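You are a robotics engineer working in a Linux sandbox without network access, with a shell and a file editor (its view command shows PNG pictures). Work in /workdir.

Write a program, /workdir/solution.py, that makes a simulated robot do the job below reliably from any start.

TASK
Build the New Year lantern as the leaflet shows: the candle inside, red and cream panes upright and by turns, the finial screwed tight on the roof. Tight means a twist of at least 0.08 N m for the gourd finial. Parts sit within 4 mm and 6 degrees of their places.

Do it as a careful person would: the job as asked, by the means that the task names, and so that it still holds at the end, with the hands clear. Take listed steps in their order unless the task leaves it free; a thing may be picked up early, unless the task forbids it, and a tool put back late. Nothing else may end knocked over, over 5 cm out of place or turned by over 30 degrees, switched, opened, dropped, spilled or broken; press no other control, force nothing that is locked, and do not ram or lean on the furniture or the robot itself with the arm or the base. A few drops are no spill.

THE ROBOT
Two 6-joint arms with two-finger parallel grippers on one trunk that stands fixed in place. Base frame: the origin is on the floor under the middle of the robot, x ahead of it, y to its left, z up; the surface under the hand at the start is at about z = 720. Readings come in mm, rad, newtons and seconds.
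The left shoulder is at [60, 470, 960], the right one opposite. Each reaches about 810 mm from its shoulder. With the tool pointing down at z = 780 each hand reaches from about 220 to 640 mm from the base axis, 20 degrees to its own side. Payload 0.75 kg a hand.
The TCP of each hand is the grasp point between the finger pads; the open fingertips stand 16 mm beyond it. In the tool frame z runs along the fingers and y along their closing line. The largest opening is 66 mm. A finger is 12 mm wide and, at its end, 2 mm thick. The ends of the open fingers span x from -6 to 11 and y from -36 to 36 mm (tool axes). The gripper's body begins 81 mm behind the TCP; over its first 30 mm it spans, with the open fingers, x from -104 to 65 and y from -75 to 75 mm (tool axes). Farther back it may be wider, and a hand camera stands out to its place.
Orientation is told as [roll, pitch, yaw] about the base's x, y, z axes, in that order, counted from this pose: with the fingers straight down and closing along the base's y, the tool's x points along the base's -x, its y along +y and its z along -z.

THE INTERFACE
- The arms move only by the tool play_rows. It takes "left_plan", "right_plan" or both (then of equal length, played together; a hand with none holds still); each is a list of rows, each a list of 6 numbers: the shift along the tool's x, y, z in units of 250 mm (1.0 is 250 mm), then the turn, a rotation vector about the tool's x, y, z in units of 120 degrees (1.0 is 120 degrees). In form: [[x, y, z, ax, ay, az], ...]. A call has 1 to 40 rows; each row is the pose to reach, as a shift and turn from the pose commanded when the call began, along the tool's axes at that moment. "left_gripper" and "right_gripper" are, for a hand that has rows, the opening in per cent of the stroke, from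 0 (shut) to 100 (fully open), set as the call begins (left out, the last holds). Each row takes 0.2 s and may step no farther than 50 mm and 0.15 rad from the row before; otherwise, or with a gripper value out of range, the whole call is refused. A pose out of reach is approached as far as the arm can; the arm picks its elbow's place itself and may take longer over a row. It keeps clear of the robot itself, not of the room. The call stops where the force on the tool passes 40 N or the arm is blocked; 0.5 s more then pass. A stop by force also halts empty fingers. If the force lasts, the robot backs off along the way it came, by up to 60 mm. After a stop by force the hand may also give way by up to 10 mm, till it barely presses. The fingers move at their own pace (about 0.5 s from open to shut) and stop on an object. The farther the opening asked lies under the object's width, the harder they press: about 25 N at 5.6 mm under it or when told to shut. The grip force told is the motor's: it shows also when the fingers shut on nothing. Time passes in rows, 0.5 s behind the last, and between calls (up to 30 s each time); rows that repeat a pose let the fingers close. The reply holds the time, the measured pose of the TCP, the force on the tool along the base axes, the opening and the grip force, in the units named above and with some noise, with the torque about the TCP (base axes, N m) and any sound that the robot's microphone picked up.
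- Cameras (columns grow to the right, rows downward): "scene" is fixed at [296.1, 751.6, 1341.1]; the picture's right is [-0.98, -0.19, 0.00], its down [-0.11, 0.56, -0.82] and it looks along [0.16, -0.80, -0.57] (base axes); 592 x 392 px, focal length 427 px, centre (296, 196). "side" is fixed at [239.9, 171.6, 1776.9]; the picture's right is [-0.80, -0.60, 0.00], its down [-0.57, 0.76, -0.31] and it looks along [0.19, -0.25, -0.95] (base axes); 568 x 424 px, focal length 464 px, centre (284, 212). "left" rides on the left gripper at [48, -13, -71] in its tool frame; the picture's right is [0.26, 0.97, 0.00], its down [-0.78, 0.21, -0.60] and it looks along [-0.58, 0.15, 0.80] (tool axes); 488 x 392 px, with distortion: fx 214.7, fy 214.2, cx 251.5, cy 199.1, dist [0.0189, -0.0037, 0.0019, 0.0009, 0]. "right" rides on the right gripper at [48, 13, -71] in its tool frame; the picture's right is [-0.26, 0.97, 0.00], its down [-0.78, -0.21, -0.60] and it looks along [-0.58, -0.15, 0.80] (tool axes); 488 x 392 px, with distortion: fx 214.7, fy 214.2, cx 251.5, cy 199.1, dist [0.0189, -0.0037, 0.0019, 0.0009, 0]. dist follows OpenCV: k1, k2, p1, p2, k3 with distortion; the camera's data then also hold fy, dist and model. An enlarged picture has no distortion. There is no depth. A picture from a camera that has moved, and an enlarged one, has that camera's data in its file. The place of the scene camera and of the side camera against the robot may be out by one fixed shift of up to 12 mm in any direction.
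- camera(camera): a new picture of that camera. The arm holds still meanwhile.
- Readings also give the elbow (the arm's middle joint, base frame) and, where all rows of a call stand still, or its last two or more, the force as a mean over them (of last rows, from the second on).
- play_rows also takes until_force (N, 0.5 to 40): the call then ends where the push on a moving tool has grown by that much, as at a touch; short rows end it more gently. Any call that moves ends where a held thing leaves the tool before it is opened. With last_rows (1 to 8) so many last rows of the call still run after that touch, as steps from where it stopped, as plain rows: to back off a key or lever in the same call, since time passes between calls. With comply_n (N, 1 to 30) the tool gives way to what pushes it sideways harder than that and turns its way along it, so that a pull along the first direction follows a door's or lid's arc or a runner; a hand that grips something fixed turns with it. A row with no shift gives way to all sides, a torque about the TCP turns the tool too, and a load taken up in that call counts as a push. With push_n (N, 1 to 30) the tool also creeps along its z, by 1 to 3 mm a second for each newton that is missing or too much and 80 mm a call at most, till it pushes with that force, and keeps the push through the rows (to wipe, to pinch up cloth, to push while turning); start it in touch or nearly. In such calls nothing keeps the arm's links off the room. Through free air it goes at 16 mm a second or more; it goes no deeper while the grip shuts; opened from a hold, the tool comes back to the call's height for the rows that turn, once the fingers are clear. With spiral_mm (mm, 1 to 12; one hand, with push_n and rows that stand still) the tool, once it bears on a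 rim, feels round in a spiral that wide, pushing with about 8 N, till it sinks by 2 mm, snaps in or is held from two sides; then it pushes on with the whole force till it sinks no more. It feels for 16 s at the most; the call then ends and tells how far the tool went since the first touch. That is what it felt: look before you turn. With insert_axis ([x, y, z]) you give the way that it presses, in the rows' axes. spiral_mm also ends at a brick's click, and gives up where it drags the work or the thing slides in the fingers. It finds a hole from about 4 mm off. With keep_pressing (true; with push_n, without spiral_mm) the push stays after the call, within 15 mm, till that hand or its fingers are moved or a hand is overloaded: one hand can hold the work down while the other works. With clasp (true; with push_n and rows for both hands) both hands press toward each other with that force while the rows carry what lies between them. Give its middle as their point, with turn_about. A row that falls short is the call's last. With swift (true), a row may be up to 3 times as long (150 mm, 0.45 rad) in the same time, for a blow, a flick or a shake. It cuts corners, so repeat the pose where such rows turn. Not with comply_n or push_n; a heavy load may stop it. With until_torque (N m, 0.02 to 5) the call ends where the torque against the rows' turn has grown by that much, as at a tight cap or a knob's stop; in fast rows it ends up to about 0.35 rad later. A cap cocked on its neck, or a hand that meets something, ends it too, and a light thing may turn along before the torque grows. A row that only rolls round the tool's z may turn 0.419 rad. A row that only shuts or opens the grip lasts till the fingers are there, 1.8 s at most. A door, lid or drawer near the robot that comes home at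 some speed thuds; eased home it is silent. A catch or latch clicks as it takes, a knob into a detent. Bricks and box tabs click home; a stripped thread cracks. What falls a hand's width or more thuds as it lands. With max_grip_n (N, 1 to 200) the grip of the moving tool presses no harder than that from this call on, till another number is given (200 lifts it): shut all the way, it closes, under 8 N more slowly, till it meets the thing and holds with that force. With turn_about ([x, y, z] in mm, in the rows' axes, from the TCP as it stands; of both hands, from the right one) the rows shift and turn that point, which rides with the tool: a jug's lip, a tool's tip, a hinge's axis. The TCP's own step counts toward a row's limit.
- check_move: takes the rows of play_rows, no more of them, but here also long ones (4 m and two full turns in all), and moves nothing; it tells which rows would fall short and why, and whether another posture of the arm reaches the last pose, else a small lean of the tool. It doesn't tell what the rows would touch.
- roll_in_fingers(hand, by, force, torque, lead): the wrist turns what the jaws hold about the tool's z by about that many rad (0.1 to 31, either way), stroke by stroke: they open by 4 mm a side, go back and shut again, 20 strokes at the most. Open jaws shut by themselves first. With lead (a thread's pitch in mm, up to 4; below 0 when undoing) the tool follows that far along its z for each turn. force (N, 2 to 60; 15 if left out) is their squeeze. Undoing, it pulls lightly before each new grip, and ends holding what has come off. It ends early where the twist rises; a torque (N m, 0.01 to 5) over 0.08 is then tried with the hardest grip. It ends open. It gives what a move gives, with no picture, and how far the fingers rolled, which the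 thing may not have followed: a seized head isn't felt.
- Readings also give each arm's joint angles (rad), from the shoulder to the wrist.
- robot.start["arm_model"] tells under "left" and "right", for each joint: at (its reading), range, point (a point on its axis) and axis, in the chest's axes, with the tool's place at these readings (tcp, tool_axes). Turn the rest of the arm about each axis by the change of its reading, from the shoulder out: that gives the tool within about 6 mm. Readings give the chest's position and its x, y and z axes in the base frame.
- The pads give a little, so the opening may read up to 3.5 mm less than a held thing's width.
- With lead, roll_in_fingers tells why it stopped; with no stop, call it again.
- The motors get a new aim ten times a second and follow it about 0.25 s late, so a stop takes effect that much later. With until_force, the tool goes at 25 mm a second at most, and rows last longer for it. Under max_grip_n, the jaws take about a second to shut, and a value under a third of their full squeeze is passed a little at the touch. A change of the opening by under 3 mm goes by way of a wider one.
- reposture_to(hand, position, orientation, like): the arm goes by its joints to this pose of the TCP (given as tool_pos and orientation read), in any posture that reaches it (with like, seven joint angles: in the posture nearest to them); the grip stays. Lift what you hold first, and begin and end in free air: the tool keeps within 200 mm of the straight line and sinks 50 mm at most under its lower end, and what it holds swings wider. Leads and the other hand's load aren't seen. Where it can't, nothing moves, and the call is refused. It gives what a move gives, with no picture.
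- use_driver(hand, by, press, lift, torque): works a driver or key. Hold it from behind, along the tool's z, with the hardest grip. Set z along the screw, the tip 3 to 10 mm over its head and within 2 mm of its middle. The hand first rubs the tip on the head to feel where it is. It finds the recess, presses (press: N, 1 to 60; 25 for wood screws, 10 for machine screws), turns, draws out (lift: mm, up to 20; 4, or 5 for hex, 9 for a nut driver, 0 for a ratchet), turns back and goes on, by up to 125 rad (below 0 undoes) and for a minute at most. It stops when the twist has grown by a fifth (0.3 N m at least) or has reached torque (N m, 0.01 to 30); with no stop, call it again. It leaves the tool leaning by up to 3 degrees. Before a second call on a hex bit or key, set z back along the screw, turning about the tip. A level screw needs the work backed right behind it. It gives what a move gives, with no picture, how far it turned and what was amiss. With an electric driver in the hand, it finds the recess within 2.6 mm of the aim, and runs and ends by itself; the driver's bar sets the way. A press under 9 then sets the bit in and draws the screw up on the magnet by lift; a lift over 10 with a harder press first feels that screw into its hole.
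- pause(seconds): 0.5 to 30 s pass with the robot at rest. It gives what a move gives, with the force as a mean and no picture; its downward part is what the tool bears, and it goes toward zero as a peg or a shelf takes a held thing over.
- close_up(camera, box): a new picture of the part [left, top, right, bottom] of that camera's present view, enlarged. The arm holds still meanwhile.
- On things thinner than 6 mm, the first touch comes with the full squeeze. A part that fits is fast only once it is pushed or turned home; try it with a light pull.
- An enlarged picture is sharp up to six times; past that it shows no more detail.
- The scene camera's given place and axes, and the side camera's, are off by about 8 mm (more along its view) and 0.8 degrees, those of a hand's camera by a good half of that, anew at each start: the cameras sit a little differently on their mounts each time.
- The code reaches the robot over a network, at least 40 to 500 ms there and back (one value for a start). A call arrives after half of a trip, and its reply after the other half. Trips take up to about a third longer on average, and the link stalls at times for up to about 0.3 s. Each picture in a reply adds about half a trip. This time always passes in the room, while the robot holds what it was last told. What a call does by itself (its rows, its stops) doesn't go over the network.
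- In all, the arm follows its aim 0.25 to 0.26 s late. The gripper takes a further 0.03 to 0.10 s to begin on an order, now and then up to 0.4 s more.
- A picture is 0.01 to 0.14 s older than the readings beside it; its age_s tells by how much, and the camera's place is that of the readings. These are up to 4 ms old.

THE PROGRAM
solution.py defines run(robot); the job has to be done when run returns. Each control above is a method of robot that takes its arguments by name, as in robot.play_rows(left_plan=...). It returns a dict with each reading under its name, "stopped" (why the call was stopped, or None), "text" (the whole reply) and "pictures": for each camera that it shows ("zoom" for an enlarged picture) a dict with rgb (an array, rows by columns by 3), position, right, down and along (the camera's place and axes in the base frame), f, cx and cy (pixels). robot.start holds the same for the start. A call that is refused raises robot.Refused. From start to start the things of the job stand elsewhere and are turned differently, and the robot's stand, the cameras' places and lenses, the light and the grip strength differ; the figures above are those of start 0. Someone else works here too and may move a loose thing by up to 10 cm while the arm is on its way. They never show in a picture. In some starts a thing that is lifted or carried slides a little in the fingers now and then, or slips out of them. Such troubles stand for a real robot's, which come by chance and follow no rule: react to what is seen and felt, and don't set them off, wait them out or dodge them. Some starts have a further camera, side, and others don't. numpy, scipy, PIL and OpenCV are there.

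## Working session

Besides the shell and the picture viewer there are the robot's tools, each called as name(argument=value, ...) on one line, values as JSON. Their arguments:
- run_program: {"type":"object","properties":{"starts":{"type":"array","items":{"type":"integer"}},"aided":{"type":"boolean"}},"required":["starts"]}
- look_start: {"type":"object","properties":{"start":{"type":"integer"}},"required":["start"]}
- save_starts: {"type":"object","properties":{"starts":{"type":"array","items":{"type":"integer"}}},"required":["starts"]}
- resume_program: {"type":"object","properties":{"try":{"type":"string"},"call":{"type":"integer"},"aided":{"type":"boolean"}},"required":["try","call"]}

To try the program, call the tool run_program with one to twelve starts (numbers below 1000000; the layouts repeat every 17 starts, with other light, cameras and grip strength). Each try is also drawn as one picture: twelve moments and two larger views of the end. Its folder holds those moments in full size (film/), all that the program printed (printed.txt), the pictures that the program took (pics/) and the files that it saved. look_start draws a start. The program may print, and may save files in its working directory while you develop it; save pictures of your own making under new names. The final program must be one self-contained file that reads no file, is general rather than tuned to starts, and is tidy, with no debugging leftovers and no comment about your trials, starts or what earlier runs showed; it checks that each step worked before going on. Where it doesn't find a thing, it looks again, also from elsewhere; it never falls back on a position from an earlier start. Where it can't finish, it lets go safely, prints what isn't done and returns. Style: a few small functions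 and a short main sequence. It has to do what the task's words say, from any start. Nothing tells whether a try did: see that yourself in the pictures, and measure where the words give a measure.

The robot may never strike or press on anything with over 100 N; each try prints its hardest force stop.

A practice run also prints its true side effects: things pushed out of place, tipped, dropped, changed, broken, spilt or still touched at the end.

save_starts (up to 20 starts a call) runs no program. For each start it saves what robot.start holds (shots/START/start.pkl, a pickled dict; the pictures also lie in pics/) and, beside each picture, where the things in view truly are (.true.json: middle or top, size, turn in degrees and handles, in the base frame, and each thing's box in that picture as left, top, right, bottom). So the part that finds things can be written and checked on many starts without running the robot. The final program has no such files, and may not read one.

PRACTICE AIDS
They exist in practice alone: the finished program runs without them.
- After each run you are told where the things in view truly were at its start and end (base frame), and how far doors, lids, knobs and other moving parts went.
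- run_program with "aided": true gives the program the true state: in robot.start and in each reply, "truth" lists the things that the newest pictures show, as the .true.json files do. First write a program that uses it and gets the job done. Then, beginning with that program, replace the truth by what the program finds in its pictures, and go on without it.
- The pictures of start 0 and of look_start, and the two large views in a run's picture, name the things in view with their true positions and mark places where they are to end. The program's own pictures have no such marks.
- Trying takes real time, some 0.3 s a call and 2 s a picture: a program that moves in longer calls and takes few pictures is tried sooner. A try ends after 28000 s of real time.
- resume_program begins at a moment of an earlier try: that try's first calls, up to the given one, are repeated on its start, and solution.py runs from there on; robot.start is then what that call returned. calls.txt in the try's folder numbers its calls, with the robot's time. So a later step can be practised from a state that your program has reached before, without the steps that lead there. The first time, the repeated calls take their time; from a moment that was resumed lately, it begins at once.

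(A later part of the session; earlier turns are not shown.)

run_program(starts=[46,47,48,49,50,51,52,53,54,55,56,57], aided=false)

```text
start 46: the program ran to its end; ended at 1201 s after 673 calls; force stops 0; side effects: none; picture: runs/032_start46/film.png
truly, at the start (base frame, mm): lantern base middle [535.0, -50.0, 739.0], turned -90.0 degrees; lantern post middle [450.0, 365.0, 798.0], turned -90.0 degrees; lantern post middle [450.0, 325.0, 798.0], turned -90.0 degrees; lantern post middle [450.0, 285.0, 798.0], turned -90.0 degrees; lantern post middle [450.0, 245.0, 798.0], turned -90.0 degrees; lantern post middle [450.0, 205.0, 798.0], turned -90.0 degrees; lantern post middle [450.0, 165.0, 798.0], turned -90.0 degrees; lantern crown middle [605.0, 295.0, 742.0], turned -90.0 degrees; battery candle middle [520.0, 170.0, 761.0], turned -90.0 degrees; red lantern pane middle [442.0, -283.0, 787.0], turned -90.0 degrees; cream lantern pane middle [442.0, -447.0, 787.0], turned -90.0 degrees; red lantern pane middle [442.0, -365.0, 787.0], turned -90.0 degrees; cream lantern pane middle [495.0, -283.0, 787.0], turned -90.0 degrees; red lantern pane middle [501.0, -447.0, 787.0], turned -90.0 degrees; cream lantern pane middle [495.0, -365.0, 787.0], turned -90.0 degrees; lantern roof middle [616.0, -365.0, 765.0], turned -90.0 degrees
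truly, at the end (base frame, mm): lantern base middle [292.0, -70.0, 739.0], turned -15.0 degrees; lantern post middle [273.0, -2.0, 813.0], turned -153.0 degrees; lantern post middle [224.0, -52.0, 813.0], turned 149.0 degrees; lantern post middle [341.0, -20.0, 813.0], turned 166.0 degrees; lantern post middle [243.0, -120.0, 813.0], turned 148.0 degrees; lantern post middle [359.0, -88.0, 813.0], turned -180.0 degrees; lantern post middle [310.0, -138.0, 813.0], turned 148.0 degrees; lantern crown middle [291.0, -70.0, 877.0], turned -135.0 degrees; battery candle middle [292.0, -70.0, 776.0], turned -60.0 degrees; red lantern pane middle [351.0, -55.0, 802.0], turned -75.0 degrees; cream lantern pane middle [336.0, -112.0, 802.0], turned -135.0 degrees; red lantern pane middle [248.0, -28.0, 802.0], turned -134.0 degrees; cream lantern pane middle [307.0, -12.0, 802.0], turned 165.0 degrees; red lantern pane middle [275.0, -129.0, 802.0], turned 166.0 degrees; cream lantern pane middle [233.0, -85.0, 802.0], turned -75.0 degrees; lantern roof middle [291.0, -70.0, 918.0], turned -15.0 degrees
The lantern is built.

start 47: the program ran to its end; ended at 581 s after 343 calls; force stops 0; side effects: none; picture: runs/032_start47/film.png
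truly, at the start (base frame, mm): lantern base middle [535.0, 0.0, 739.0], turned -90.0 degrees; lantern post middle [450.0, 415.0, 798.0], turned -90.0 degrees; lantern post middle [450.0, 375.0, 798.0], turned -90.0 degrees; lantern post middle [450.0, 335.0, 798.0], turned -90.0 degrees; lantern post middle [450.0, 295.0, 798.0], turned -90.0 degrees; lantern post middle [450.0, 255.0, 798.0], turned -90.0 degrees; lantern post middle [450.0, 215.0, 798.0], turned -90.0 degrees; lantern crown middle [605.0, 345.0, 742.0], turned -90.0 degrees; battery candle middle [520.0, 220.0, 761.0], turned -90.0 degrees; red lantern pane middle [442.0, -233.0, 787.0], turned -90.0 degrees; cream lantern pane middle [442.0, -397.0, 787.0], turned -90.0 degrees; red lantern pane middle [442.0, -315.0, 787.0], turned -90.0 degrees; cream lantern pane middle [495.0, -233.0, 787.0], turned -90.0 degrees; red lantern pane middle [495.0, -397.0, 787.0], turned -90.0 degrees; cream lantern pane middle [495.0, -315.0, 787.0], turned -90.0 degrees; lantern roof middle [641.0, -328.0, 765.0], turned -172.0 degrees
truly, at the end (base frame, mm): lantern base middle [289.0, -73.0, 739.0], turned 15.0 degrees; lantern post middle [450.0, 415.0, 798.0], turned -89.0 degrees; lantern post middle [307.0, -5.0, 813.0], turned 150.0 degrees; lantern post middle [222.0, -91.0, 813.0], turned 151.0 degrees; lantern post middle [357.0, -54.0, 813.0], turned 165.0 degrees; lantern post middle [272.0, -140.0, 813.0], turned 150.0 degrees; lantern post middle [339.0, -122.0, 813.0], turned 166.0 degrees; lantern crown middle [605.0, 345.0, 742.0], turned -90.0 degrees; battery candle middle [289.0, -74.0, 776.0], turned -30.0 degrees; red lantern pane middle [442.0, -233.0, 787.0], turned -90.0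 degrees; cream lantern pane middle [442.0, -397.0, 787.0], turned -90.0 degrees; red lantern pane middle [442.0, -315.0, 787.0], turned -90.0 degrees; cream lantern pane middle [495.0, -233.0, 787.0], turned -90.0 degrees; red lantern pane middle [495.0, -397.0, 787.0], turned -90.0 degrees; cream lantern pane middle [495.0, -315.0, 787.0], turned -90.0 degrees; lantern roof middle [641.0, -328.0, 765.0], turned -172.0 degrees
put_posts: the post does not go in
put_posts: the post does not go in
Not done: put_posts, put_panes, put_crown, put_roof, put_finial

start 48: the program ran to its end; ended at 1624 s after 805 calls; force stops 0; side effects: none; picture: runs/032_start48/film.png
truly, at the start (base frame, mm): lantern base middle [348.0, -32.0, 739.0], turned -134.0 degrees; lantern post middle [450.0, 365.0, 798.0], turned -90.0 degrees; lantern post middle [450.0, 325.0, 798.0], turned -90.0 degrees; lantern post middle [450.0, 285.0, 798.0], turned -90.0 degrees; lantern post middle [450.0, 245.0, 798.0], turned -90.0 degrees; lantern post middle [450.0, 205.0, 798.0], turned -90.0 degrees; lantern post middle [450.0, 165.0, 798.0], turned -90.0 degrees; lantern crown middle [688.0, 334.0, 741.0], turned -1.0 degrees; battery candle middle [520.0, 170.0, 761.0], turned -90.0 degrees; red lantern pane middle [442.0, -283.0, 787.0], turned -90.0 degrees; cream lantern pane middle [442.0, -447.0, 787.0], turned -90.0 degrees; red lantern pane middle [442.0, -365.0, 787.0], turned -90.0 degrees; cream lantern pane middle [495.0, -283.0, 787.0], turned -90.0 degrees; red lantern pane middle [501.0, -447.0, 787.0], turned -90.0 degrees; cream lantern pane middle [495.0, -365.0, 787.0], turned -90.0 degrees; lantern roof middle [616.0, -365.0, 765.0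], turned -90.0 degrees
truly, at the end (base frame, mm): lantern base middle [291.0, -78.0, 739.0], turned -150.0 degrees; lantern post middle [291.0, -8.0, 813.0], turned -167.0 degrees; lantern post middle [230.0, -43.0, 813.0], turned 159.0 degrees; lantern post middle [351.0, -44.0, 813.0], turned 164.0 degrees; lantern post middle [230.0, -113.0, 813.0], turned 150.0 degrees; lantern post middle [351.0, -114.0, 813.0], turned 164.0 degrees; lantern post middle [290.0, -148.0, 813.0], turned 150.0 degrees; lantern crown middle [290.0, -79.0, 877.0], turned -91.0 degrees; battery candle middle [291.0, -79.0, 776.0], turned -60.0 degrees; red lantern pane middle [321.0, -27.0, 802.0], turned 150.0 degrees; cream lantern pane middle [261.0, -25.0, 802.0], turned -150.0 degrees; red lantern pane middle [321.0, -131.0, 802.0], turned -150.0 degrees; cream lantern pane middle [351.0, -79.0, 802.0], turned -90.0 degrees; red lantern pane middle [230.0, -78.0, 802.0], turned -90.0 degrees; cream lantern pane middle [261.0, -131.0, 802.0], turned -30.0 degrees; lantern roof middle [290.0, -79.0, 918.0], turned -31.0 degrees
FIND AGAIN finial16 100
The lantern is built.

start 49: the program ran to its end; ended at 1330 s after 672 calls; force stops 0; side effects: none; picture: runs/032_start49/film.png
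truly, at the start (base frame, mm): lantern base middle [535.0, -50.0, 739.0], turned -90.0 degrees; lantern post middle [450.0, 365.0, 798.0], turned -90.0 degrees; lantern post middle [450.0, 325.0, 798.0], turned -90.0 degrees; lantern post middle [450.0, 285.0, 798.0], turned -90.0 degrees; lantern post middle [450.0, 245.0, 798.0], turned -90.0 degrees; lantern post middle [450.0, 205.0, 798.0], turned -90.0 degrees; lantern post middle [450.0, 165.0, 798.0], turned -90.0 degrees; lantern crown middle [689.0, 323.0, 740.0], turned 115.0 degrees; battery candle middle [520.0, 170.0, 761.0], turned -90.0 degrees; red lantern pane middle [442.0, -283.0, 787.0], turned -90.0 degrees; cream lantern pane middle [442.0, -447.0, 787.0], turned -90.0 degrees; red lantern pane middle [442.0, -365.0, 787.0], turned -90.0 degrees; cream lantern pane middle [495.0, -283.0, 787.0], turned -90.0 degrees; red lantern pane middle [501.0, -447.0, 787.0], turned -90.0 degrees; cream lantern pane middle [495.0, -365.0, 787.0], turned -90.0 degrees; lantern roof middle [616.0, -365.0, 765.0], turned -90.0 degrees
truly, at the end (base frame, mm): lantern base middle [296.0, -76.0, 739.0], turned -31.0 degrees; lantern post middle [298.0, -6.0, 813.0], turned -74.0 degrees; lantern post middle [236.0, -40.0, 813.0], turned 164.0 degrees; lantern post middle [358.0, -42.0, 813.0], turned 163.0 degrees; lantern post middle [235.0, -110.0, 813.0], turned 104.0 degrees; lantern post middle [356.0, -112.0, 813.0], turned 163.0 degrees; lantern post middle [294.0, -146.0, 813.0], turned 163.0 degrees; lantern crown middle [295.0, -76.0, 877.0], turned 88.0 degrees; battery candle middle [296.0, -76.0, 776.0], turned -60.0 degrees; red lantern pane middle [357.0, -76.0, 802.0], turned -91.0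 degrees; cream lantern pane middle [235.0, -73.0, 802.0], turned -91.0 degrees; red lantern pane middle [266.0, -24.0, 802.0], turned -151.0 degrees; cream lantern pane middle [326.0, -23.0, 802.0], turned 149.0 degrees; red lantern pane middle [264.0, -127.0, 802.0], turned 149.0 degrees; cream lantern pane middle [325.0, -129.0, 802.0], turned -151.0 degrees; lantern roof middle [295.0, -76.0, 918.0], turned -31.0 degrees
FIND AGAIN base0 47
The lantern is built.

start 50: the program ran to its end; ended at 993 s after 519 calls; force stops 0; side effects: none; picture: runs/032_start50/film.png
truly, at the start (base frame, mm): lantern base middle [343.0, -11.0, 739.0], turned 163.0 degrees; lantern post middle [450.0, 465.0, 798.0], turned -90.0 degrees; lantern post middle [450.0, 425.0, 798.0], turned -90.0 degrees; lantern post middle [450.0, 385.0, 798.0], turned -90.0 degrees; lantern post middle [450.0, 345.0, 798.0], turned -90.0 degrees; lantern post middle [450.0, 305.0, 798.0], turned -90.0 degrees; lantern post middle [450.0, 265.0, 798.0], turned -90.0 degrees; lantern crown middle [605.0, 395.0, 742.0], turned -90.0 degrees; battery candle middle [520.0, 270.0, 761.0], turned -90.0 degrees; red lantern pane middle [442.0, -183.0, 787.0], turned -90.0 degrees; cream lantern pane middle [442.0, -347.0, 787.0], turned -90.0 degrees; red lantern pane middle [442.0, -265.0, 787.0], turned -90.0 degrees; cream lantern pane middle [495.0, -183.0, 787.0], turned -90.0 degrees; red lantern pane middle [495.0, -347.0, 787.0], turned -90.0 degrees; cream lantern pane middle [495.0, -265.0, 787.0], turned -90.0 degrees; lantern roof middle [627.0, -307.0, 765.0], turned -166.0 degrees
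truly, at the end (base frame, mm): lantern base middle [290.0, -71.0, 739.0], turned 166.0 degrees; lantern post middle [271.0, -4.0, 813.0], turned -150.0 degrees; lantern post middle [222.0, -54.0, 813.0], turned 121.0 degrees; lantern post middle [339.0, -20.0, 813.0], turned 166.0 degrees; lantern post middle [241.0, -121.0, 813.0], turned 151.0 degrees; lantern post middle [358.0, -88.0, 813.0], turned 167.0 degrees; lantern post middle [309.0, -138.0, 813.0], turned 151.0 degrees; lantern crown middle [290.0, -71.0, 877.0], turned -134.0 degrees; battery candle middle [290.0, -71.0, 776.0], turned -30.0 degrees; red lantern pane middle [305.0, -12.0, 802.0], turned 166.0 degrees; cream lantern pane middle [246.0, -29.0, 802.0], turned -134.0 degrees; red lantern pane middle [334.0, -113.0, 802.0], turned -134.0 degrees; cream lantern pane middle [349.0, -55.0, 802.0], turned -74.0 degrees; red lantern pane middle [232.0, -87.0, 802.0], turned -74.0 degrees; cream lantern pane middle [275.0, -129.0, 802.0], turned -14.0 degrees; lantern roof middle [289.0, -71.0, 918.0], turned -134.0 degrees
FIND AGAIN finial16 498
put_finial: no free way for the right arm
put_finial: no free way for the right arm
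Not done: put_finial

start 51: the program ran to its end; ended at 1157 s after 678 calls; force stops 0; side effects: none; picture: runs/032_start51/film.png
truly, at the start (base frame, mm): lantern base middle [535.0, -50.0, 739.0], turned -90.0 degrees; lantern post middle [450.0, 365.0, 798.0], turned -90.0 degrees; lantern post middle [450.0, 325.0, 798.0], turned -90.0 degrees; lantern post middle [450.0, 285.0, 798.0], turned -90.0 degrees; lantern post middle [450.0, 245.0, 798.0], turned -90.0 degrees; lantern post middle [450.0, 205.0, 798.0], turned -90.0 degrees; lantern post middle [450.0, 165.0, 798.0], turned -90.0 degrees; lantern crown middle [605.0, 295.0, 742.0], turned -90.0 degrees; battery candle middle [520.0, 170.0, 761.0], turned -90.0 degrees; red lantern pane middle [442.0, -283.0, 787.0], turned -90.0 degrees; cream lantern pane middle [442.0, -447.0, 787.0], turned -90.0 degrees; red lantern pane middle [442.0, -365.0, 787.0], turned -90.0 degrees; cream lantern pane middle [495.0, -283.0, 787.0], turned -90.0 degrees; red lantern pane middle [501.0, -447.0, 787.0], turned -90.0 degrees; cream lantern pane middle [495.0, -365.0, 787.0], turned -90.0 degrees; lantern roof middle [616.0, -365.0, 765.0], turned -90.0 degrees
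truly, at the end (base frame, mm): lantern base middle [291.0, -78.0, 739.0], turned -31.0 degrees; lantern post middle [292.0, -7.0, 813.0], turned -174.0 degrees; lantern post middle [231.0, -42.0, 813.0], turned 138.0 degrees; lantern post middle [352.0, -44.0, 813.0], turned 131.0 degrees; lantern post middle [229.0, -112.0, 813.0], turned 146.0 degrees; lantern post middle [351.0, -114.0, 813.0], turned 167.0 degrees; lantern post middle [289.0, -148.0, 813.0], turned 158.0 degrees; lantern crown middle [291.0, -77.0, 877.0], turned -151.0 degrees; battery candle middle [291.0, -78.0, 776.0], turned -60.0 degrees; red lantern pane middle [260.0, -26.0, 802.0], turned -151.0 degrees; cream lantern pane middle [230.0, -77.0, 802.0], turned 89.0 degrees; red lantern pane middle [351.0, -79.0, 802.0], turned -91.0 degrees; cream lantern pane middle [320.0, -26.0, 802.0], turned 149.0 degrees; red lantern pane middle [259.0, -130.0, 802.0], turned -31.0 degrees; cream lantern pane middle [320.0, -131.0, 802.0], turned -151.0 degrees; lantern roof middle [292.0, -77.0, 918.0], turned -31.0 degrees
FIND AGAIN finial16 98
The lantern is built.

start 52: the program ran to its end; ended at 1407 s after 670 calls; force stops 0; side effects: none; picture: runs/032_start52/film.png
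truly, at the start (base frame, mm): lantern base middle [535.0, 50.0, 739.0], turned -90.0 degrees; lantern post middle [450.0, 465.0, 798.0], turned -90.0 degrees; lantern post middle [450.0, 425.0, 798.0], turned -90.0 degrees; lantern post middle [450.0, 385.0, 798.0], turned -90.0 degrees; lantern post middle [450.0, 345.0, 798.0], turned -90.0 degrees; lantern post middle [450.0, 305.0, 798.0], turned -90.0 degrees; lantern post middle [450.0, 265.0, 798.0], turned -90.0 degrees; lantern crown middle [605.0, 395.0, 742.0], turned -90.0 degrees; battery candle middle [520.0, 270.0, 761.0], turned -90.0 degrees; red lantern pane middle [442.0, -183.0, 787.0], turned -90.0 degrees; cream lantern pane middle [442.0, -347.0, 787.0], turned -90.0 degrees; red lantern pane middle [442.0, -265.0, 787.0], turned -90.0 degrees; cream lantern pane middle [495.0, -183.0, 787.0], turned -90.0 degrees; red lantern pane middle [495.0, -347.0, 787.0], turned -90.0 degrees; cream lantern pane middle [495.0, -265.0, 787.0], turned -90.0 degrees; lantern roof middle [642.0, -331.0, 765.0], turned 167.0 degrees
truly, at the end (base frame, mm): lantern base middle [298.0, -70.0, 739.0], turned -120.0 degrees; lantern post middle [263.0, -10.0, 813.0], turned -114.0 degrees; lantern post middle [333.0, -10.0, 813.0], turned 164.0 degrees; lantern post middle [227.0, -70.0, 813.0], turned 154.0 degrees; lantern post middle [368.0, -70.0, 813.0], turned 145.0 degrees; lantern post middle [263.0, -131.0, 813.0], turned 149.0 degrees; lantern post middle [332.0, -131.0, 813.0], turned 165.0 degrees; lantern crown middle [297.0, -71.0, 877.0], turned -120.0 degrees; battery candle middle [298.0, -71.0, 776.0], turned -15.0 degrees; red lantern pane middle [350.0, -39.0, 802.0], turned -60.0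 degrees; cream lantern pane middle [351.0, -100.0, 802.0], turned -120.0 degrees; red lantern pane middle [245.0, -40.0, 802.0], turned -120.0 degrees; cream lantern pane middle [297.0, -10.0, 802.0], turned -180.0 degrees; red lantern pane middle [298.0, -131.0, 802.0], turned -180.0 degrees; cream lantern pane middle [245.0, -100.0, 802.0], turned -60.0 degrees; lantern roof middle [298.0, -71.0, 918.0], turned -121.0 degrees
The lantern is built.

start 53: the program ran to its end; ended at 1127 s after 642 calls; force stops 0; side effects: none; picture: runs/032_start53/film.png
truly, at the start (base frame, mm): lantern base middle [535.0, 0.0, 739.0], turned -90.0 degrees; lantern post middle [450.0, 415.0, 798.0], turned -90.0 degrees; lantern post middle [450.0, 375.0, 798.0], turned -90.0 degrees; lantern post middle [450.0, 335.0, 798.0], turned -90.0 degrees; lantern post middle [450.0, 295.0, 798.0], turned -90.0 degrees; lantern post middle [450.0, 255.0, 798.0], turned -90.0 degrees; lantern post middle [450.0, 215.0, 798.0], turned -90.0 degrees; lantern crown middle [605.0, 345.0, 742.0], turned -90.0 degrees; battery candle middle [520.0, 220.0, 761.0], turned -90.0 degrees; red lantern pane middle [442.0, -233.0, 787.0], turned -90.0 degrees; cream lantern pane middle [442.0, -397.0, 787.0], turned -90.0 degrees; red lantern pane middle [442.0, -315.0, 787.0], turned -90.0 degrees; cream lantern pane middle [495.0, -233.0, 787.0], turned -90.0 degrees; red lantern pane middle [495.0, -397.0, 787.0], turned -90.0 degrees; cream lantern pane middle [495.0, -315.0, 787.0], turned -90.0 degrees; lantern roof middle [626.0, -337.0, 765.0], turned -87.0 degrees
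truly, at the end (base frame, mm): lantern base middle [293.0, -82.0, 739.0], turned 16.0 degrees; lantern post middle [244.0, -33.0, 813.0], turned -120.0 degrees; lantern post middle [311.0, -15.0, 813.0], turned 165.0 degrees; lantern post middle [226.0, -101.0, 813.0], turned 148.0 degrees; lantern post middle [361.0, -64.0, 813.0], turned 165.0 degrees; lantern post middle [276.0, -150.0, 813.0], turned 147.0 degrees; lantern post middle [343.0, -131.0, 813.0], turned 166.0 degrees; lantern crown middle [293.0, -82.0, 877.0], turned -165.0 degrees; battery candle middle [293.0, -83.0, 776.0], turned -32.0 degrees; red lantern pane middle [336.0, -39.0, 802.0], turned -44.0 degrees; cream lantern pane middle [353.0, -97.0, 802.0], turned -104.0 degrees; red lantern pane middle [235.0, -68.0, 802.0], turned -104.0 degrees; cream lantern pane middle [276.0, -25.0, 802.0], turned -164.0 degrees; red lantern pane middle [309.0, -142.0, 802.0], turned -164.0 degrees; cream lantern pane middle [251.0, -125.0, 802.0], turned -44.0 degrees; lantern roof middle [293.0, -82.0, 918.0], turned -45.0 degrees
SLIPPED candle1 78
FIND AGAIN candle1 78
SLIPPED roof15 493
FIND AGAIN roof15 493
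The lantern is built.

start 54: the program ran to its end; ended at 1074 s after 626 calls; force stops 0; side effects: none; picture: runs/032_start54/film.png
truly, at the start (base frame, mm): lantern base middle [535.0, -50.0, 739.0], turned -90.0 degrees; lantern post middle [450.0, 365.0, 798.0], turned -90.0 degrees; lantern post middle [450.0, 325.0, 798.0], turned -90.0 degrees; lantern post middle [450.0, 285.0, 798.0], turned -90.0 degrees; lantern post middle [450.0, 245.0, 798.0], turned -90.0 degrees; lantern post middle [450.0, 205.0, 798.0], turned -90.0 degrees; lantern post middle [450.0, 165.0, 798.0], turned -90.0 degrees; lantern crown middle [605.0, 295.0, 742.0], turned -90.0 degrees; battery candle middle [520.0, 170.0, 761.0], turned -90.0 degrees; red lantern pane middle [442.0, -283.0, 787.0], turned -90.0 degrees; cream lantern pane middle [442.0, -447.0, 787.0], turned -90.0 degrees; red lantern pane middle [442.0, -365.0, 787.0], turned -90.0 degrees; cream lantern pane middle [495.0, -283.0, 787.0], turned -90.0 degrees; red lantern pane middle [495.0, -447.0, 787.0], turned -90.0 degrees; cream lantern pane middle [495.0, -365.0, 787.0], turned -90.0 degrees; lantern roof middle [638.0, -375.0, 765.0], turned -95.0 degrees
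truly, at the end (base frame, mm): lantern base middle [294.0, -74.0, 739.0], turned -15.0 degrees; lantern post middle [275.0, -6.0, 813.0], turned -160.0 degrees; lantern post middle [226.0, -56.0, 813.0], turned 150.0 degrees; lantern post middle [343.0, -24.0, 813.0], turned 148.0 degrees; lantern post middle [244.0, -124.0, 813.0], turned 157.0 degrees; lantern post middle [361.0, -91.0, 813.0], turned 157.0 degrees; lantern post middle [312.0, -141.0, 813.0], turned 153.0 degrees; lantern crown middle [294.0, -74.0, 877.0], turned -135.0 degrees; battery candle middle [294.0, -74.0, 776.0], turned -60.0 degrees; red lantern pane middle [353.0, -58.0, 802.0], turned -75.0 degrees; cream lantern pane middle [336.0, -116.0, 802.0], turned -134.0 degrees; red lantern pane middle [250.0, -31.0, 802.0], turned -135.0 degrees; cream lantern pane middle [308.0, -15.0, 802.0], turned 165.0 degrees; red lantern pane middle [277.0, -132.0, 802.0], turned 166.0 degrees; cream lantern pane middle [235.0, -90.0, 802.0], turned -75.0 degrees; lantern roof middle [294.0, -74.0, 918.0], turned -15.0 degrees
The lantern is built.

start 55: the program ran to its end; ended at 1101 s after 667 calls; force stops 0; side effects: none; picture: runs/032_start55/film.png
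truly, at the start (base frame, mm): lantern base middle [535.0, 50.0, 739.0], turned -90.0 degrees; lantern post middle [450.0, 465.0, 798.0], turned -90.0 degrees; lantern post middle [450.0, 425.0, 798.0], turned -90.0 degrees; lantern post middle [450.0, 385.0, 798.0], turned -90.0 degrees; lantern post middle [450.0, 345.0, 798.0], turned -90.0 degrees; lantern post middle [450.0, 305.0, 798.0], turned -90.0 degrees; lantern post middle [450.0, 265.0, 798.0], turned -90.0 degrees; lantern crown middle [710.0, 403.0, 739.0], turned -161.0 degrees; battery candle middle [520.0, 270.0, 761.0], turned -90.0 degrees; red lantern pane middle [442.0, -183.0, 787.0], turned -90.0 degrees; cream lantern pane middle [442.0, -347.0, 787.0], turned -90.0 degrees; red lantern pane middle [442.0, -265.0, 787.0], turned -90.0 degrees; cream lantern pane middle [495.0, -183.0, 787.0], turned -90.0 degrees; red lantern pane middle [495.0, -347.0, 787.0], turned -90.0 degrees; cream lantern pane middle [495.0, -265.0, 787.0], turned -90.0 degrees; lantern roof middle [642.0, -327.0, 765.0], turned 16.0 degrees
truly, at the end (base frame, mm): lantern base middle [296.0, -69.0, 739.0], turned -119.0 degrees; lantern post middle [260.0, -9.0, 813.0], turned 164.0 degrees; lantern post middle [329.0, -8.0, 813.0], turned 167.0 degrees; lantern post middle [225.0, -70.0, 813.0], turned 136.0 degrees; lantern post middle [365.0, -67.0, 813.0], turned 166.0 degrees; lantern post middle [262.0, -130.0, 813.0], turned 139.0 degrees; lantern post middle [332.0, -128.0, 813.0], turned 166.0 degrees; lantern crown middle [295.0, -69.0, 877.0], turned 121.0 degrees; battery candle middle [296.0, -69.0, 776.0], turned -12.0 degrees; red lantern pane middle [348.0, -38.0, 802.0], turned -59.0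 degrees; cream lantern pane middle [348.0, -99.0, 802.0], turned -119.0 degrees; red lantern pane middle [243.0, -39.0, 802.0], turned -119.0 degrees; cream lantern pane middle [294.0, -8.0, 802.0], turned -178.0 degrees; red lantern pane middle [297.0, -130.0, 802.0], turned -179.0 degrees; cream lantern pane middle [243.0, -99.0, 802.0], turned -59.0 degrees; lantern roof middle [295.0, -69.0, 918.0], turned 61.0 degrees
The lantern is built.

start 56: the program ran to its end; ended at 1242 s after 672 calls; force stops 0; side effects: none; picture: runs/032_start56/film.png
truly, at the start (base frame, mm): lantern base middle [334.0, 12.0, 739.0], turned 84.0 degrees; lantern post middle [450.0, 415.0, 798.0], turned -90.0 degrees; lantern post middle [450.0, 375.0, 798.0], turned -90.0 degrees; lantern post middle [450.0, 335.0, 798.0], turned -90.0 degrees; lantern post middle [450.0, 295.0, 798.0], turned -90.0 degrees; lantern post middle [450.0, 255.0, 798.0], turned -90.0 degrees; lantern post middle [450.0, 215.0, 798.0], turned -90.0 degrees; lantern crown middle [605.0, 345.0, 742.0], turned -90.0 degrees; battery candle middle [520.0, 220.0, 761.0], turned -90.0 degrees; red lantern pane middle [442.0, -233.0, 787.0], turned -90.0 degrees; cream lantern pane middle [442.0, -397.0, 787.0], turned -90.0 degrees; red lantern pane middle [442.0, -315.0, 787.0], turned -90.0 degrees; cream lantern pane middle [495.0, -233.0, 787.0], turned -90.0 degrees; red lantern pane middle [495.0, -397.0, 787.0], turned -90.0 degrees; cream lantern pane middle [495.0, -315.0, 787.0], turned -90.0 degrees; lantern roof middle [623.0, -354.0, 765.0], turned -85.0 degrees
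truly, at the end (base frame, mm): lantern base middle [292.0, -76.0, 739.0], turned 90.0 degrees; lantern post middle [293.0, -6.0, 813.0], turned 178.0 degrees; lantern post middle [232.0, -40.0, 813.0], turned 150.0 degrees; lantern post middle [353.0, -41.0, 813.0], turned 164.0 degrees; lantern post middle [231.0, -110.0, 813.0], turned 151.0 degrees; lantern post middle [352.0, -111.0, 813.0], turned 164.0 degrees; lantern post middle [291.0, -146.0, 813.0], turned 149.0 degrees; lantern crown middle [291.0, -76.0, 877.0], turned -151.0 degrees; battery candle middle [292.0, -75.0, 776.0], turned -30.0 degrees; red lantern pane middle [324.0, -24.0, 802.0], turned 150.0 degrees; red lantern pane middle [322.0, -129.0, 802.0], turned -150.0 degrees; cream lantern pane middle [262.0, -23.0, 802.0], turned -150.0 degrees; red lantern pane middle [232.0, -75.0, 802.0], turned -91.0 degrees; cream lantern pane middle [260.0, -127.0, 802.0], turned 150.0 degrees; lantern roof middle [291.0, -77.0, 918.0], turned -31.0 degrees; gourd finial middle [291.0, -77.0, 966.0], turned -176.0 degrees
The lantern is built.

start 57: the program ran to its end; ended at 457 s after 254 calls; force stops 0; side effects: none; picture: runs/032_start57/film.png
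truly, at the start (base frame, mm): lantern base middle [535.0, -50.0, 739.0], turned -90.0 degrees; lantern post middle [450.0, 365.0, 798.0], turned -90.0 degrees; lantern post middle [450.0, 325.0, 798.0], turned -90.0 degrees; lantern post middle [450.0, 285.0, 798.0], turned -90.0 degrees; lantern post middle [450.0, 245.0, 798.0], turned -90.0 degrees; lantern post middle [450.0, 205.0, 798.0], turned -90.0 degrees; lantern post middle [450.0, 165.0, 798.0], turned -90.0 degrees; lantern crown middle [673.0, 359.0, 739.0], turned -101.0 degrees; battery candle middle [520.0, 170.0, 761.0], turned -90.0 degrees; red lantern pane middle [442.0, -283.0, 787.0], turned -90.0 degrees; cream lantern pane middle [442.0, -447.0, 787.0], turned -90.0 degrees; red lantern pane middle [442.0, -365.0, 787.0], turned -90.0 degrees; cream lantern pane middle [495.0, -283.0, 787.0], turned -90.0 degrees; red lantern pane middle [501.0, -447.0, 787.0], turned -90.0 degrees; cream lantern pane middle [495.0, -365.0, 787.0], turned -90.0 degrees; lantern roof middle [616.0, -365.0, 765.0], turned -90.0 degrees
truly, at the end (base frame, mm): lantern base middle [383.0, 73.0, 740.0], turned -91.0 degrees; lantern post middle [450.0, 365.0, 798.0], turned -90.0 degrees; lantern post middle [450.0, 325.0, 798.0], turned -90.0 degrees; lantern post middle [450.0, 285.0, 798.0], turned -87.0 degrees; lantern post middle [382.0, 2.0, 813.0], turned 45.0 degrees; lantern post middle [323.0, 108.0, 814.0], turned 45.0 degrees; lantern post middle [322.0, 38.0, 813.0], turned 44.0 degrees; lantern crown middle [674.0, 359.0, 739.0], turned -101.0 degrees; battery candle middle [383.0, 73.0, 777.0], turned -166.0 degrees; red lantern pane middle [442.0, -283.0, 787.0], turned -90.0 degrees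; cream lantern pane middle [442.0, -447.0, 787.0], turned -90.0 degrees; red lantern pane middle [442.0, -365.0, 787.0], turned -90.0 degrees; cream lantern pane middle [495.0, -283.0, 787.0], turned -90.0 degrees; red lantern pane middle [501.0, -447.0, 787.0], turned -90.0 degrees; cream lantern pane middle [495.0, -365.0, 787.0], turned -90.0 degrees; lantern roof middle [616.0, -365.0, 765.0], turned -90.0 degrees
FIND AGAIN base0 47
put_posts: the post does not go in
put_posts: the base is not where it should be
Not done: put_posts, put_panes, put_crown, put_roof, put_finial
```

```bash
cd /workdir; wc -l src/*.py; ls runs/ | tail -20; cat dev/hooks.py
```

```text
  196 src/a_geometry.py
  113 src/b_parts.py
  148 src/c_vision.py
   86 src/d_world.py
  226 src/e_arm.py
  209 src/f_look.py
  109 src/g_moves.py
  497 src/h_job.py
   10 src/i_run.py
 1594 total
030_start39
030_start40
030_start41
030_start42
030_start43
030_start44
030_start45
031_start23
032_start46
032_start47
032_start48
032_start49
032_start50
032_start51
032_start52
032_start53
032_start54
032_start55
032_start56
032_start57


# ================================================================ DEV HOOKS
import pickle, time, os, sys
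np.set_printoptions(precision=2, suppress=True, linewidth=200)
_LOG = open('log.txt', 'w'); _N = [0, 0]; _TRUTH = {}; _CLOCK = [0]
def _real():
    os.utime('log.txt'); return os.path.getmtime('log.txt') - _T0
_T0 = os.path.getmtime('log.txt')
def log(*a):
    print('[%d %.0f %.0f]' % (_N[0], _CLOCK[0], _real()), *a, file=_LOG, flush=True)
def wrap(a, period=2 * np.pi): return (a + period / 2) % period - period / 2
def six(e): return '%s %s' % (e[:3].round(1), (e[3:] / DEG).round(1))
class Spy:
    def __init__(s, r): s.r = r; s.start = r.start; s.Refused = r.Refused
    def __getattr__(s, k):
        if k in ('r',) or k.startswith('__'): raise AttributeError(k)
        f = getattr(s.r, k)
        def g(**kw):
            out = f(**kw); _N[0] += 1; _CLOCK[0] = out.get('clock', _CLOCK[0])
            if out.get('truth'):
                _TRUTH['last'] = out['truth']
                with open('truth.pkl', 'ab') as fh: pickle.dump((_N[0], _CLOCK[0], out['truth']), fh)
            if out.get('stopped'): log('STOPPED', k, out['stopped'])
            if k not in ('close_up', 'camera'):
                t = out['text']
                for line in t.split('\n'):
                    if line and 'joints allow' not in line and not line.startswith(('clock', 'left_', 'right_', 'chest', 'truth')): log('   text:', line[:300])
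            return out
        return g
def bgr(v): return (255 * (np.clip(v.image[:, :, ::-1], 0, 255) / 255.) ** 0.7).astype(np.uint8)
os.makedirs('ov', exist_ok=True)
_track, _last = track, {}
def track(view, shape, T, spread, blockers):
    out = _track(view, shape, T, spread, blockers)
    _last.update(view=view, shape=shape, T=T, spread=spread, blockers=blockers, out=out)
    return out
def overlay(tag):
    v, out = _last['view'], _last['out']; im = bgr(v)
    line = Outline(v, _last['shape'], out[0], _last['blockers'])
    for q in line.uv: cv2.circle(im, (int(q[0] * 16), int(q[1] * 16)), 10, (0, 255, 0), -1, cv2.LINE_AA, 4)
    cv2.putText(im, '%d %s %.2f' % (_N[0], tag, out[1]), (4, 385), 0, .55, (0, 0, 0), 3); cv2.putText(im, '%d %s %.2f' % (_N[0], tag, out[1]), (4, 385), 0, .55, (0, 255, 255), 1)
    _N[1] += 1; cv2.imwrite('ov/%04d_%d.jpg' % (_N[0], _N[1]), im, [1, 88])
    with open('fits.pkl', 'ab') as f:
        pickle.dump(dict(n=_N[0], tag=tag, T=_last['T'], spread=_last['spread'], out=out, bl=[(getattr(b[0], 'tag', None), b[1], b[2]) for b in _last['blockers']]), f)
    return line.amount
_gs = gripper_shape
def gripper_shape(o, c=0):
    s = _gs(o, c); s.tag = ('grip', o, c); return s
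for _k in BASE, CANDLE, POST, RED, CREAM, CROWN, ROOF, FINIAL: _k.shape.tag = _k.name
RACK.tag = 'rack'; FALLEN.shape.tag = 'fallen'
def wrapm(cls, name):
    def deco(f):
        old = getattr(cls, name)
        setattr(cls, name, lambda *a, **k: f(old, *a, **k))
    return deco
def nm(s, t): return '%s%d' % (t.kind.name, s.things.index(t))
@wrapm(Scene, 'measure')
def _(old, s, arm, view, thing, *a, **k):
    sc = old(s, arm, view, thing, *a, **k); am = overlay(arm.side[0] + ' ' + nm(s, thing))
    log('    measure', arm.side[0], nm(s, thing), 'score %.2f amount %d f %d' % (sc, am, view.f), 'moved', six(between(_last['T'], _last['out'][0])), 'sd', six(np.sqrt(np.diag(_last['spread']))))
    return sc
@wrapm(Scene, 'look_at_fingers')
def _(old, s, arm):
    ok = old(s, arm); overlay('fingers'); log('fingers', arm.side, '%.2f' % _last['out'][1], arm.camera.T[:3, 3]); return ok
@wrapm(Scene, 'confirm')
def _(old, s, arm, kind, T):
    thing = s.missing(kind)[0]; n = _N[0]; ok = old(s, arm, kind, T)
    if _N[0] > n: overlay('confirm %s %s' % (thing.kind.name, ok)); log('  confirm', thing.kind.name, T[:3, 3], ok, '%.2f' % _last['out'][1], thing.pose[:3, 3] if ok else '', 'FALLEN %.0f' % (heading(thing.pose[:, 0]) / DEG) if kind is FALLEN else '')
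    return ok
@wrapm(Scene, 'guesses')
def _(old, s, arm, view, kind):
    g = old(s, arm, view, kind); log(' guesses', arm.side, kind.name, len(g), np.array([x[0] for x in g[:8]])); return g
@wrapm(Cell, 'travel')
def _(old, s, arm, B, *a, **k):
    t = time.process_time(); old(s, arm, B, *a, **k); log('  travel', arm.side[0], B[:3, 3].round(), 'err', six(between(B, arm.pose)), 'q', arm.links.read, 'cpu %.1f' % (time.process_time() - t))
def truth(*names):
    for t in _TRUTH.get('last', []):
        if not names or any(n in t['name'] for n in names): log('      TRUE', t['name'], t['centre'], 'yaw', t['yaw'], 'tilt', t['tilt'], t['foot_top_z'])
def report(s):
    for t in s.things:
        if t.found: log('   thing', nm(s, t), apply(t.pose, [0, 0, t.shape.ball[0][2]]).round(1), 'foot %.1f yaw %.1f lean %.1f' % (t.pose[2, 3], heading(t.pose[:, 0]) / DEG, lean(t.pose) / DEG))
        else: log('   MISSING', nm(s, t))
def dump(s):
    F = s.known.frames; ix = lambda f: None if f is None else F.index(f)
    st = dict(P=s.known.P, start=_START[0], n=_N[0], extra={k: v for k, v in s.__dict__.items() if isinstance(v, (int, float, str, np.ndarray))},
              frames=[dict(errors=f.errors, read=f.read) if isinstance(f, Links) else dict(T=f.T, parent=ix(f.parent)) for f in F],
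              things=[(t.found, t.rack is not None) for t in s.things], fallen=s.finial.kind is FALLEN, more=[dict(origin=t.origin, seat=t.seat, grasp=t.grasp, tries=t.tries, done=t.done) for t in s.things],
              arms=[dict(sag=a.sag, play=a.play, command=a.command, told=a.told, width=a.width, held=ix(a.held), reply={k: v for k, v in a.reply.items() if k != 'pictures'}) for a in s.arms])
    pickle.dump(st, open('state_%d.pkl' % _N[0], 'wb')); log('STATE saved', _N[0])
_START = [None]
def restore(robot, path):
    st = pickle.load(open(path, 'rb')); robot.start = _START[0] = st['start']; s = Job(robot); F = s.known.frames; _N[0] = st['n']
    s.known.P = st['P']; s.__dict__.update(st['extra'])
    for f, d in zip(F, st['frames']):
        f.__dict__.update(d)
        if 'parent' in d: f.parent = None if d['parent'] is None else F[d['parent']]
    for t, (found, rack) in zip(s.things, st['things']): t.found, t.rack = found, t.kind.rack if rack else None
    for t, d in zip(s.things, st.get('more', ())): t.__dict__.update(d)
    if st.get('fallen'): s.finial.kind = FALLEN
    for a, d in zip(s.arms, st['arms']):
        a.__dict__.update(d); a.held = None if d['held'] is None else F[d['held']]
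    return s
def fresh(robot):
    st = dict(robot.start); st['pictures'] = {k: dict(v, rgb=v['rgb'][:8, :8]) for k, v in st['pictures'].items()}; _START[0] = st
    return Job(robot)
@wrapm(Hands, 'steer')
def _(old, s, arm, host, target, watch, *a, **k):
    moving = arm.held or arm.hand
    def w():
        m0 = between(host.pose @ target, moving.pose); ok = bool(watch()); log('   steer', arm.side[0], nm(s, host), ok, 'before', six(m0), 'after', six(between(host.pose @ target, moving.pose))); return ok
    r = old(s, arm, host, target, w, *a, **k); log('  steered', r); return r
@wrapm(Arm, 'grip')
def _(old, a, o, **k):
    T = a.pose; r = old(a, o, **k); log('  grip', a.side[0], o, 'width', a.width, 'force', a.reply[a.side + '_finger_force'], 'moved', six(between(T, a.pose))); return r
@wrapm(Hands, 'lift')
def _(old, s, arm, thing, G, h):
    r = old(s, arm, thing, G, h); log('  lifted', nm(s, thing), r, 'pad in thing', apply(inv(thing.T), PAD), 'lean %.1f' % (lean(thing.pose) / DEG)); return r
@wrapm(Hands, 'lower')
def _(old, s, arm, host, seat, depth):
    r = old(s, arm, host, seat, depth); log('  pressed', r, six(between(host.pose @ seat, arm.held.pose)), 'force', arm.reply[arm.side + '_ft_force']); return r
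@wrapm(Hands, 'take')
def _(old, s, arm, t, plan, *a):
    log('TAKE', nm(s, t), 'at', t.pose[:3, 3], 'cost %.2f' % plan.cost)
    if plan.cost < np.inf: log('  plan', arm.side[0], 'tilt %.0f z %.0f' % (180 - lean(plan.grasp) / DEG, apply(plan.grasp, PAD)[2]), 'q', arm.joints(t.pose @ plan.grasp), 'goal', plan.goal[:3, 3], arm.joints(plan.goal @ plan.grasp))
    return old(s, arm, t, plan, *a)
@wrapm(Job, 'fit_in')
def _(old, s, arm, thing, host, seat, *a, **k):
    if thing.done: return True
    log('FIT', nm(s, thing)); r = old(s, arm, thing, host, seat, *a, **k)
    log('FITTED', r, nm(s, thing), 'at', apply(thing.pose, [0, 0, thing.shape.ball[0][2]]), 'in host', thing.T[:3, 3], 'off %.1f' % length((thing.T - seat)[:2, 3]), 'lean %.1f' % (lean(thing.T) / DEG))
    near(apply(thing.pose, thing.shape.ball[0])); truth('base'); dump(s); return r
def near(p):
    t = min(_TRUTH.get('last', []), key=lambda t: length(p - t['centre']), default=None)
    if t: log('      TRUE', t['name'], t['centre'], 'yaw', t['yaw'], 'tilt', t['tilt'], t['foot_top_z'])
@wrapm(Job, 'carry_out')
def _(old, s, step):
    import traceback
    def logged():
        try: step()
        except Exception: log('FAILED', traceback.format_exc()); dump(s); raise
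    logged.__name__ = step.__name__
    log('STEP', step.__name__); r = old(s, logged); dump(s); audit(s, step.__name__)
    if not r or step.__name__ in ('get_ready', 'withdraw'): report(s)
    return r
def audit(s, tag):
    if not _TRUTH: return
    s.robot.camera(camera='scene'); tt = _TRUTH['last']; b = [t for t in tt if 'base' in t['name']]
    if b and tag not in ('get_ready', 'draw_base_near'):
        c = np.array(b[0]['centre'][:2]); log('AUDIT', tag, 'base', b[0]['centre'], b[0]['yaw'], [(t['name'].replace('lantern ', ''), round(length(t['centre'][:2] - c), 1), t['centre'][2], t['tilt']) for t in tt if length(t['centre'][:2] - c) < 80 and t is not b[0]])
def steps(job, names):
    for name in names:
        if not job.carry_out(getattr(job, name)): break
@wrapm(Arm, 'follow')
def _(old, a, path, *ar, **k):
    d = dict(side=a.side, n=_N[0], q0=a.links.read.copy(), path=np.array([a.links.reading(q) for q in path]), sag=a.sag.copy(), play=a.play.copy(), free=k.get('free', True), held=a.held and a.held.kind.name, c0=inverse(inv(a.shoulder) @ a.command))
    r = old(a, path, *ar, **k); d.update(q1=a.links.read.copy(), stopped=r)
    with open('moves.pkl', 'ab') as f: pickle.dump(d, f)
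    if len(path) < 12: log('     move', a.side[0], len(path), 'by', ((d['path'][-1] - d['q0']) * 1e3).round(), 'miss', ((d['q1'] - d['path'][-1]) * 1e3).round(1))
    return r
@wrapm(Hands, 'attempt')
def _(old, s, action, arm, thing, *a):
    def act(*a):
        try: return action(*a)
        except Slipped as e:
            log('SLIPPED', e, nm(s, thing), 'believed', thing.pose[:3, 3], 'width', arm.width); print('SLIPPED', nm(s, thing), _N[0]); dump(s); raise
    return old(s, act, arm, thing, *a)
@wrapm(Hands, 'find_again')
def _(old, s, arm, thing):
    log('FIND AGAIN', nm(s, thing), thing.pose[:3, 3]); print('FIND AGAIN', nm(s, thing), _N[0]); old(s, arm, thing); log('FOUND AGAIN', thing.pose[:3, 3])
@wrapm(Scene, 'search')
def _(old, s, arm, kinds):
    dump(s); return old(s, arm, kinds)
@wrapm(Hands, 'leave')
def _(old, s, arm, thing, host, seat):
    log('  release at', six(between(host.pose @ seat, thing.pose))); r = old(s, arm, thing, host, seat)
    log('  left', r, six(between(seat, thing.T)), 'middle', apply(inv(seat) @ thing.T, thing.shape.ball[0][2] * Z) - thing.shape.ball[0][2] * Z); return r
@wrapm(Hands, 'inspect')
def _(old, s, arm, thing, host, *a):
    r = old(s, arm, thing, host, *a); log('  inspect', *a, nm(s, thing), r, six(between(thing.seat, thing.T)), 'hand', apply(inv(host.pose @ thing.seat) @ arm.pose, PAD)); return r
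@wrapm(Arm, 'roll')
def _(old, a, angle, *ar, **k):
    q = a.links.read[5]; stop = old(a, angle, *ar, **k); r = a.reply
    log('    roll %.2f q6 %.3f -> %.3f lag %.1f' % (angle, q, a.links.read[5], 1e3 * wrap(inverse(inv(a.shoulder) @ a.command)[5] - a.links.read[5])), 'torque', r['right_wrist_torque'], 'force', r['right_ft_force'], 'w', a.width, 'grip', r['right_finger_force']); return stop
@wrapm(Job, 'finial_height')
def _(old, s, arm):
    z = old(s, arm); log('FINIAL on roof', s.finial.T[:3, 3], 'lean %.1f' % (lean(s.finial.T) / DEG), 'hand', apply(inv(s.roof.pose), arm.pose[:3, 3]), 'roof', six(between(pose(9 * Z), s.roof.T)), 'base yaw %.1f' % (heading(s.base.pose[:, 0]) / DEG)); truth('base', 'roof'); return z
ALL = ['get_ready', 'draw_base_near', 'put_candle', 'put_posts', 'put_panes', 'put_crown', 'put_roof', 'fetch_finial', 'put_finial', 'withdraw']
@wrapm(Arm, 'bear')
def _(old, a, force):
    T = a.pose; old(a, force); r = a.reply
    log('    grip bear', force, 'moved', six(between(T, a.pose)), 'force', r['right_ft_force'], 'torque', r['right_wrist_torque'], 'w', a.width)
```

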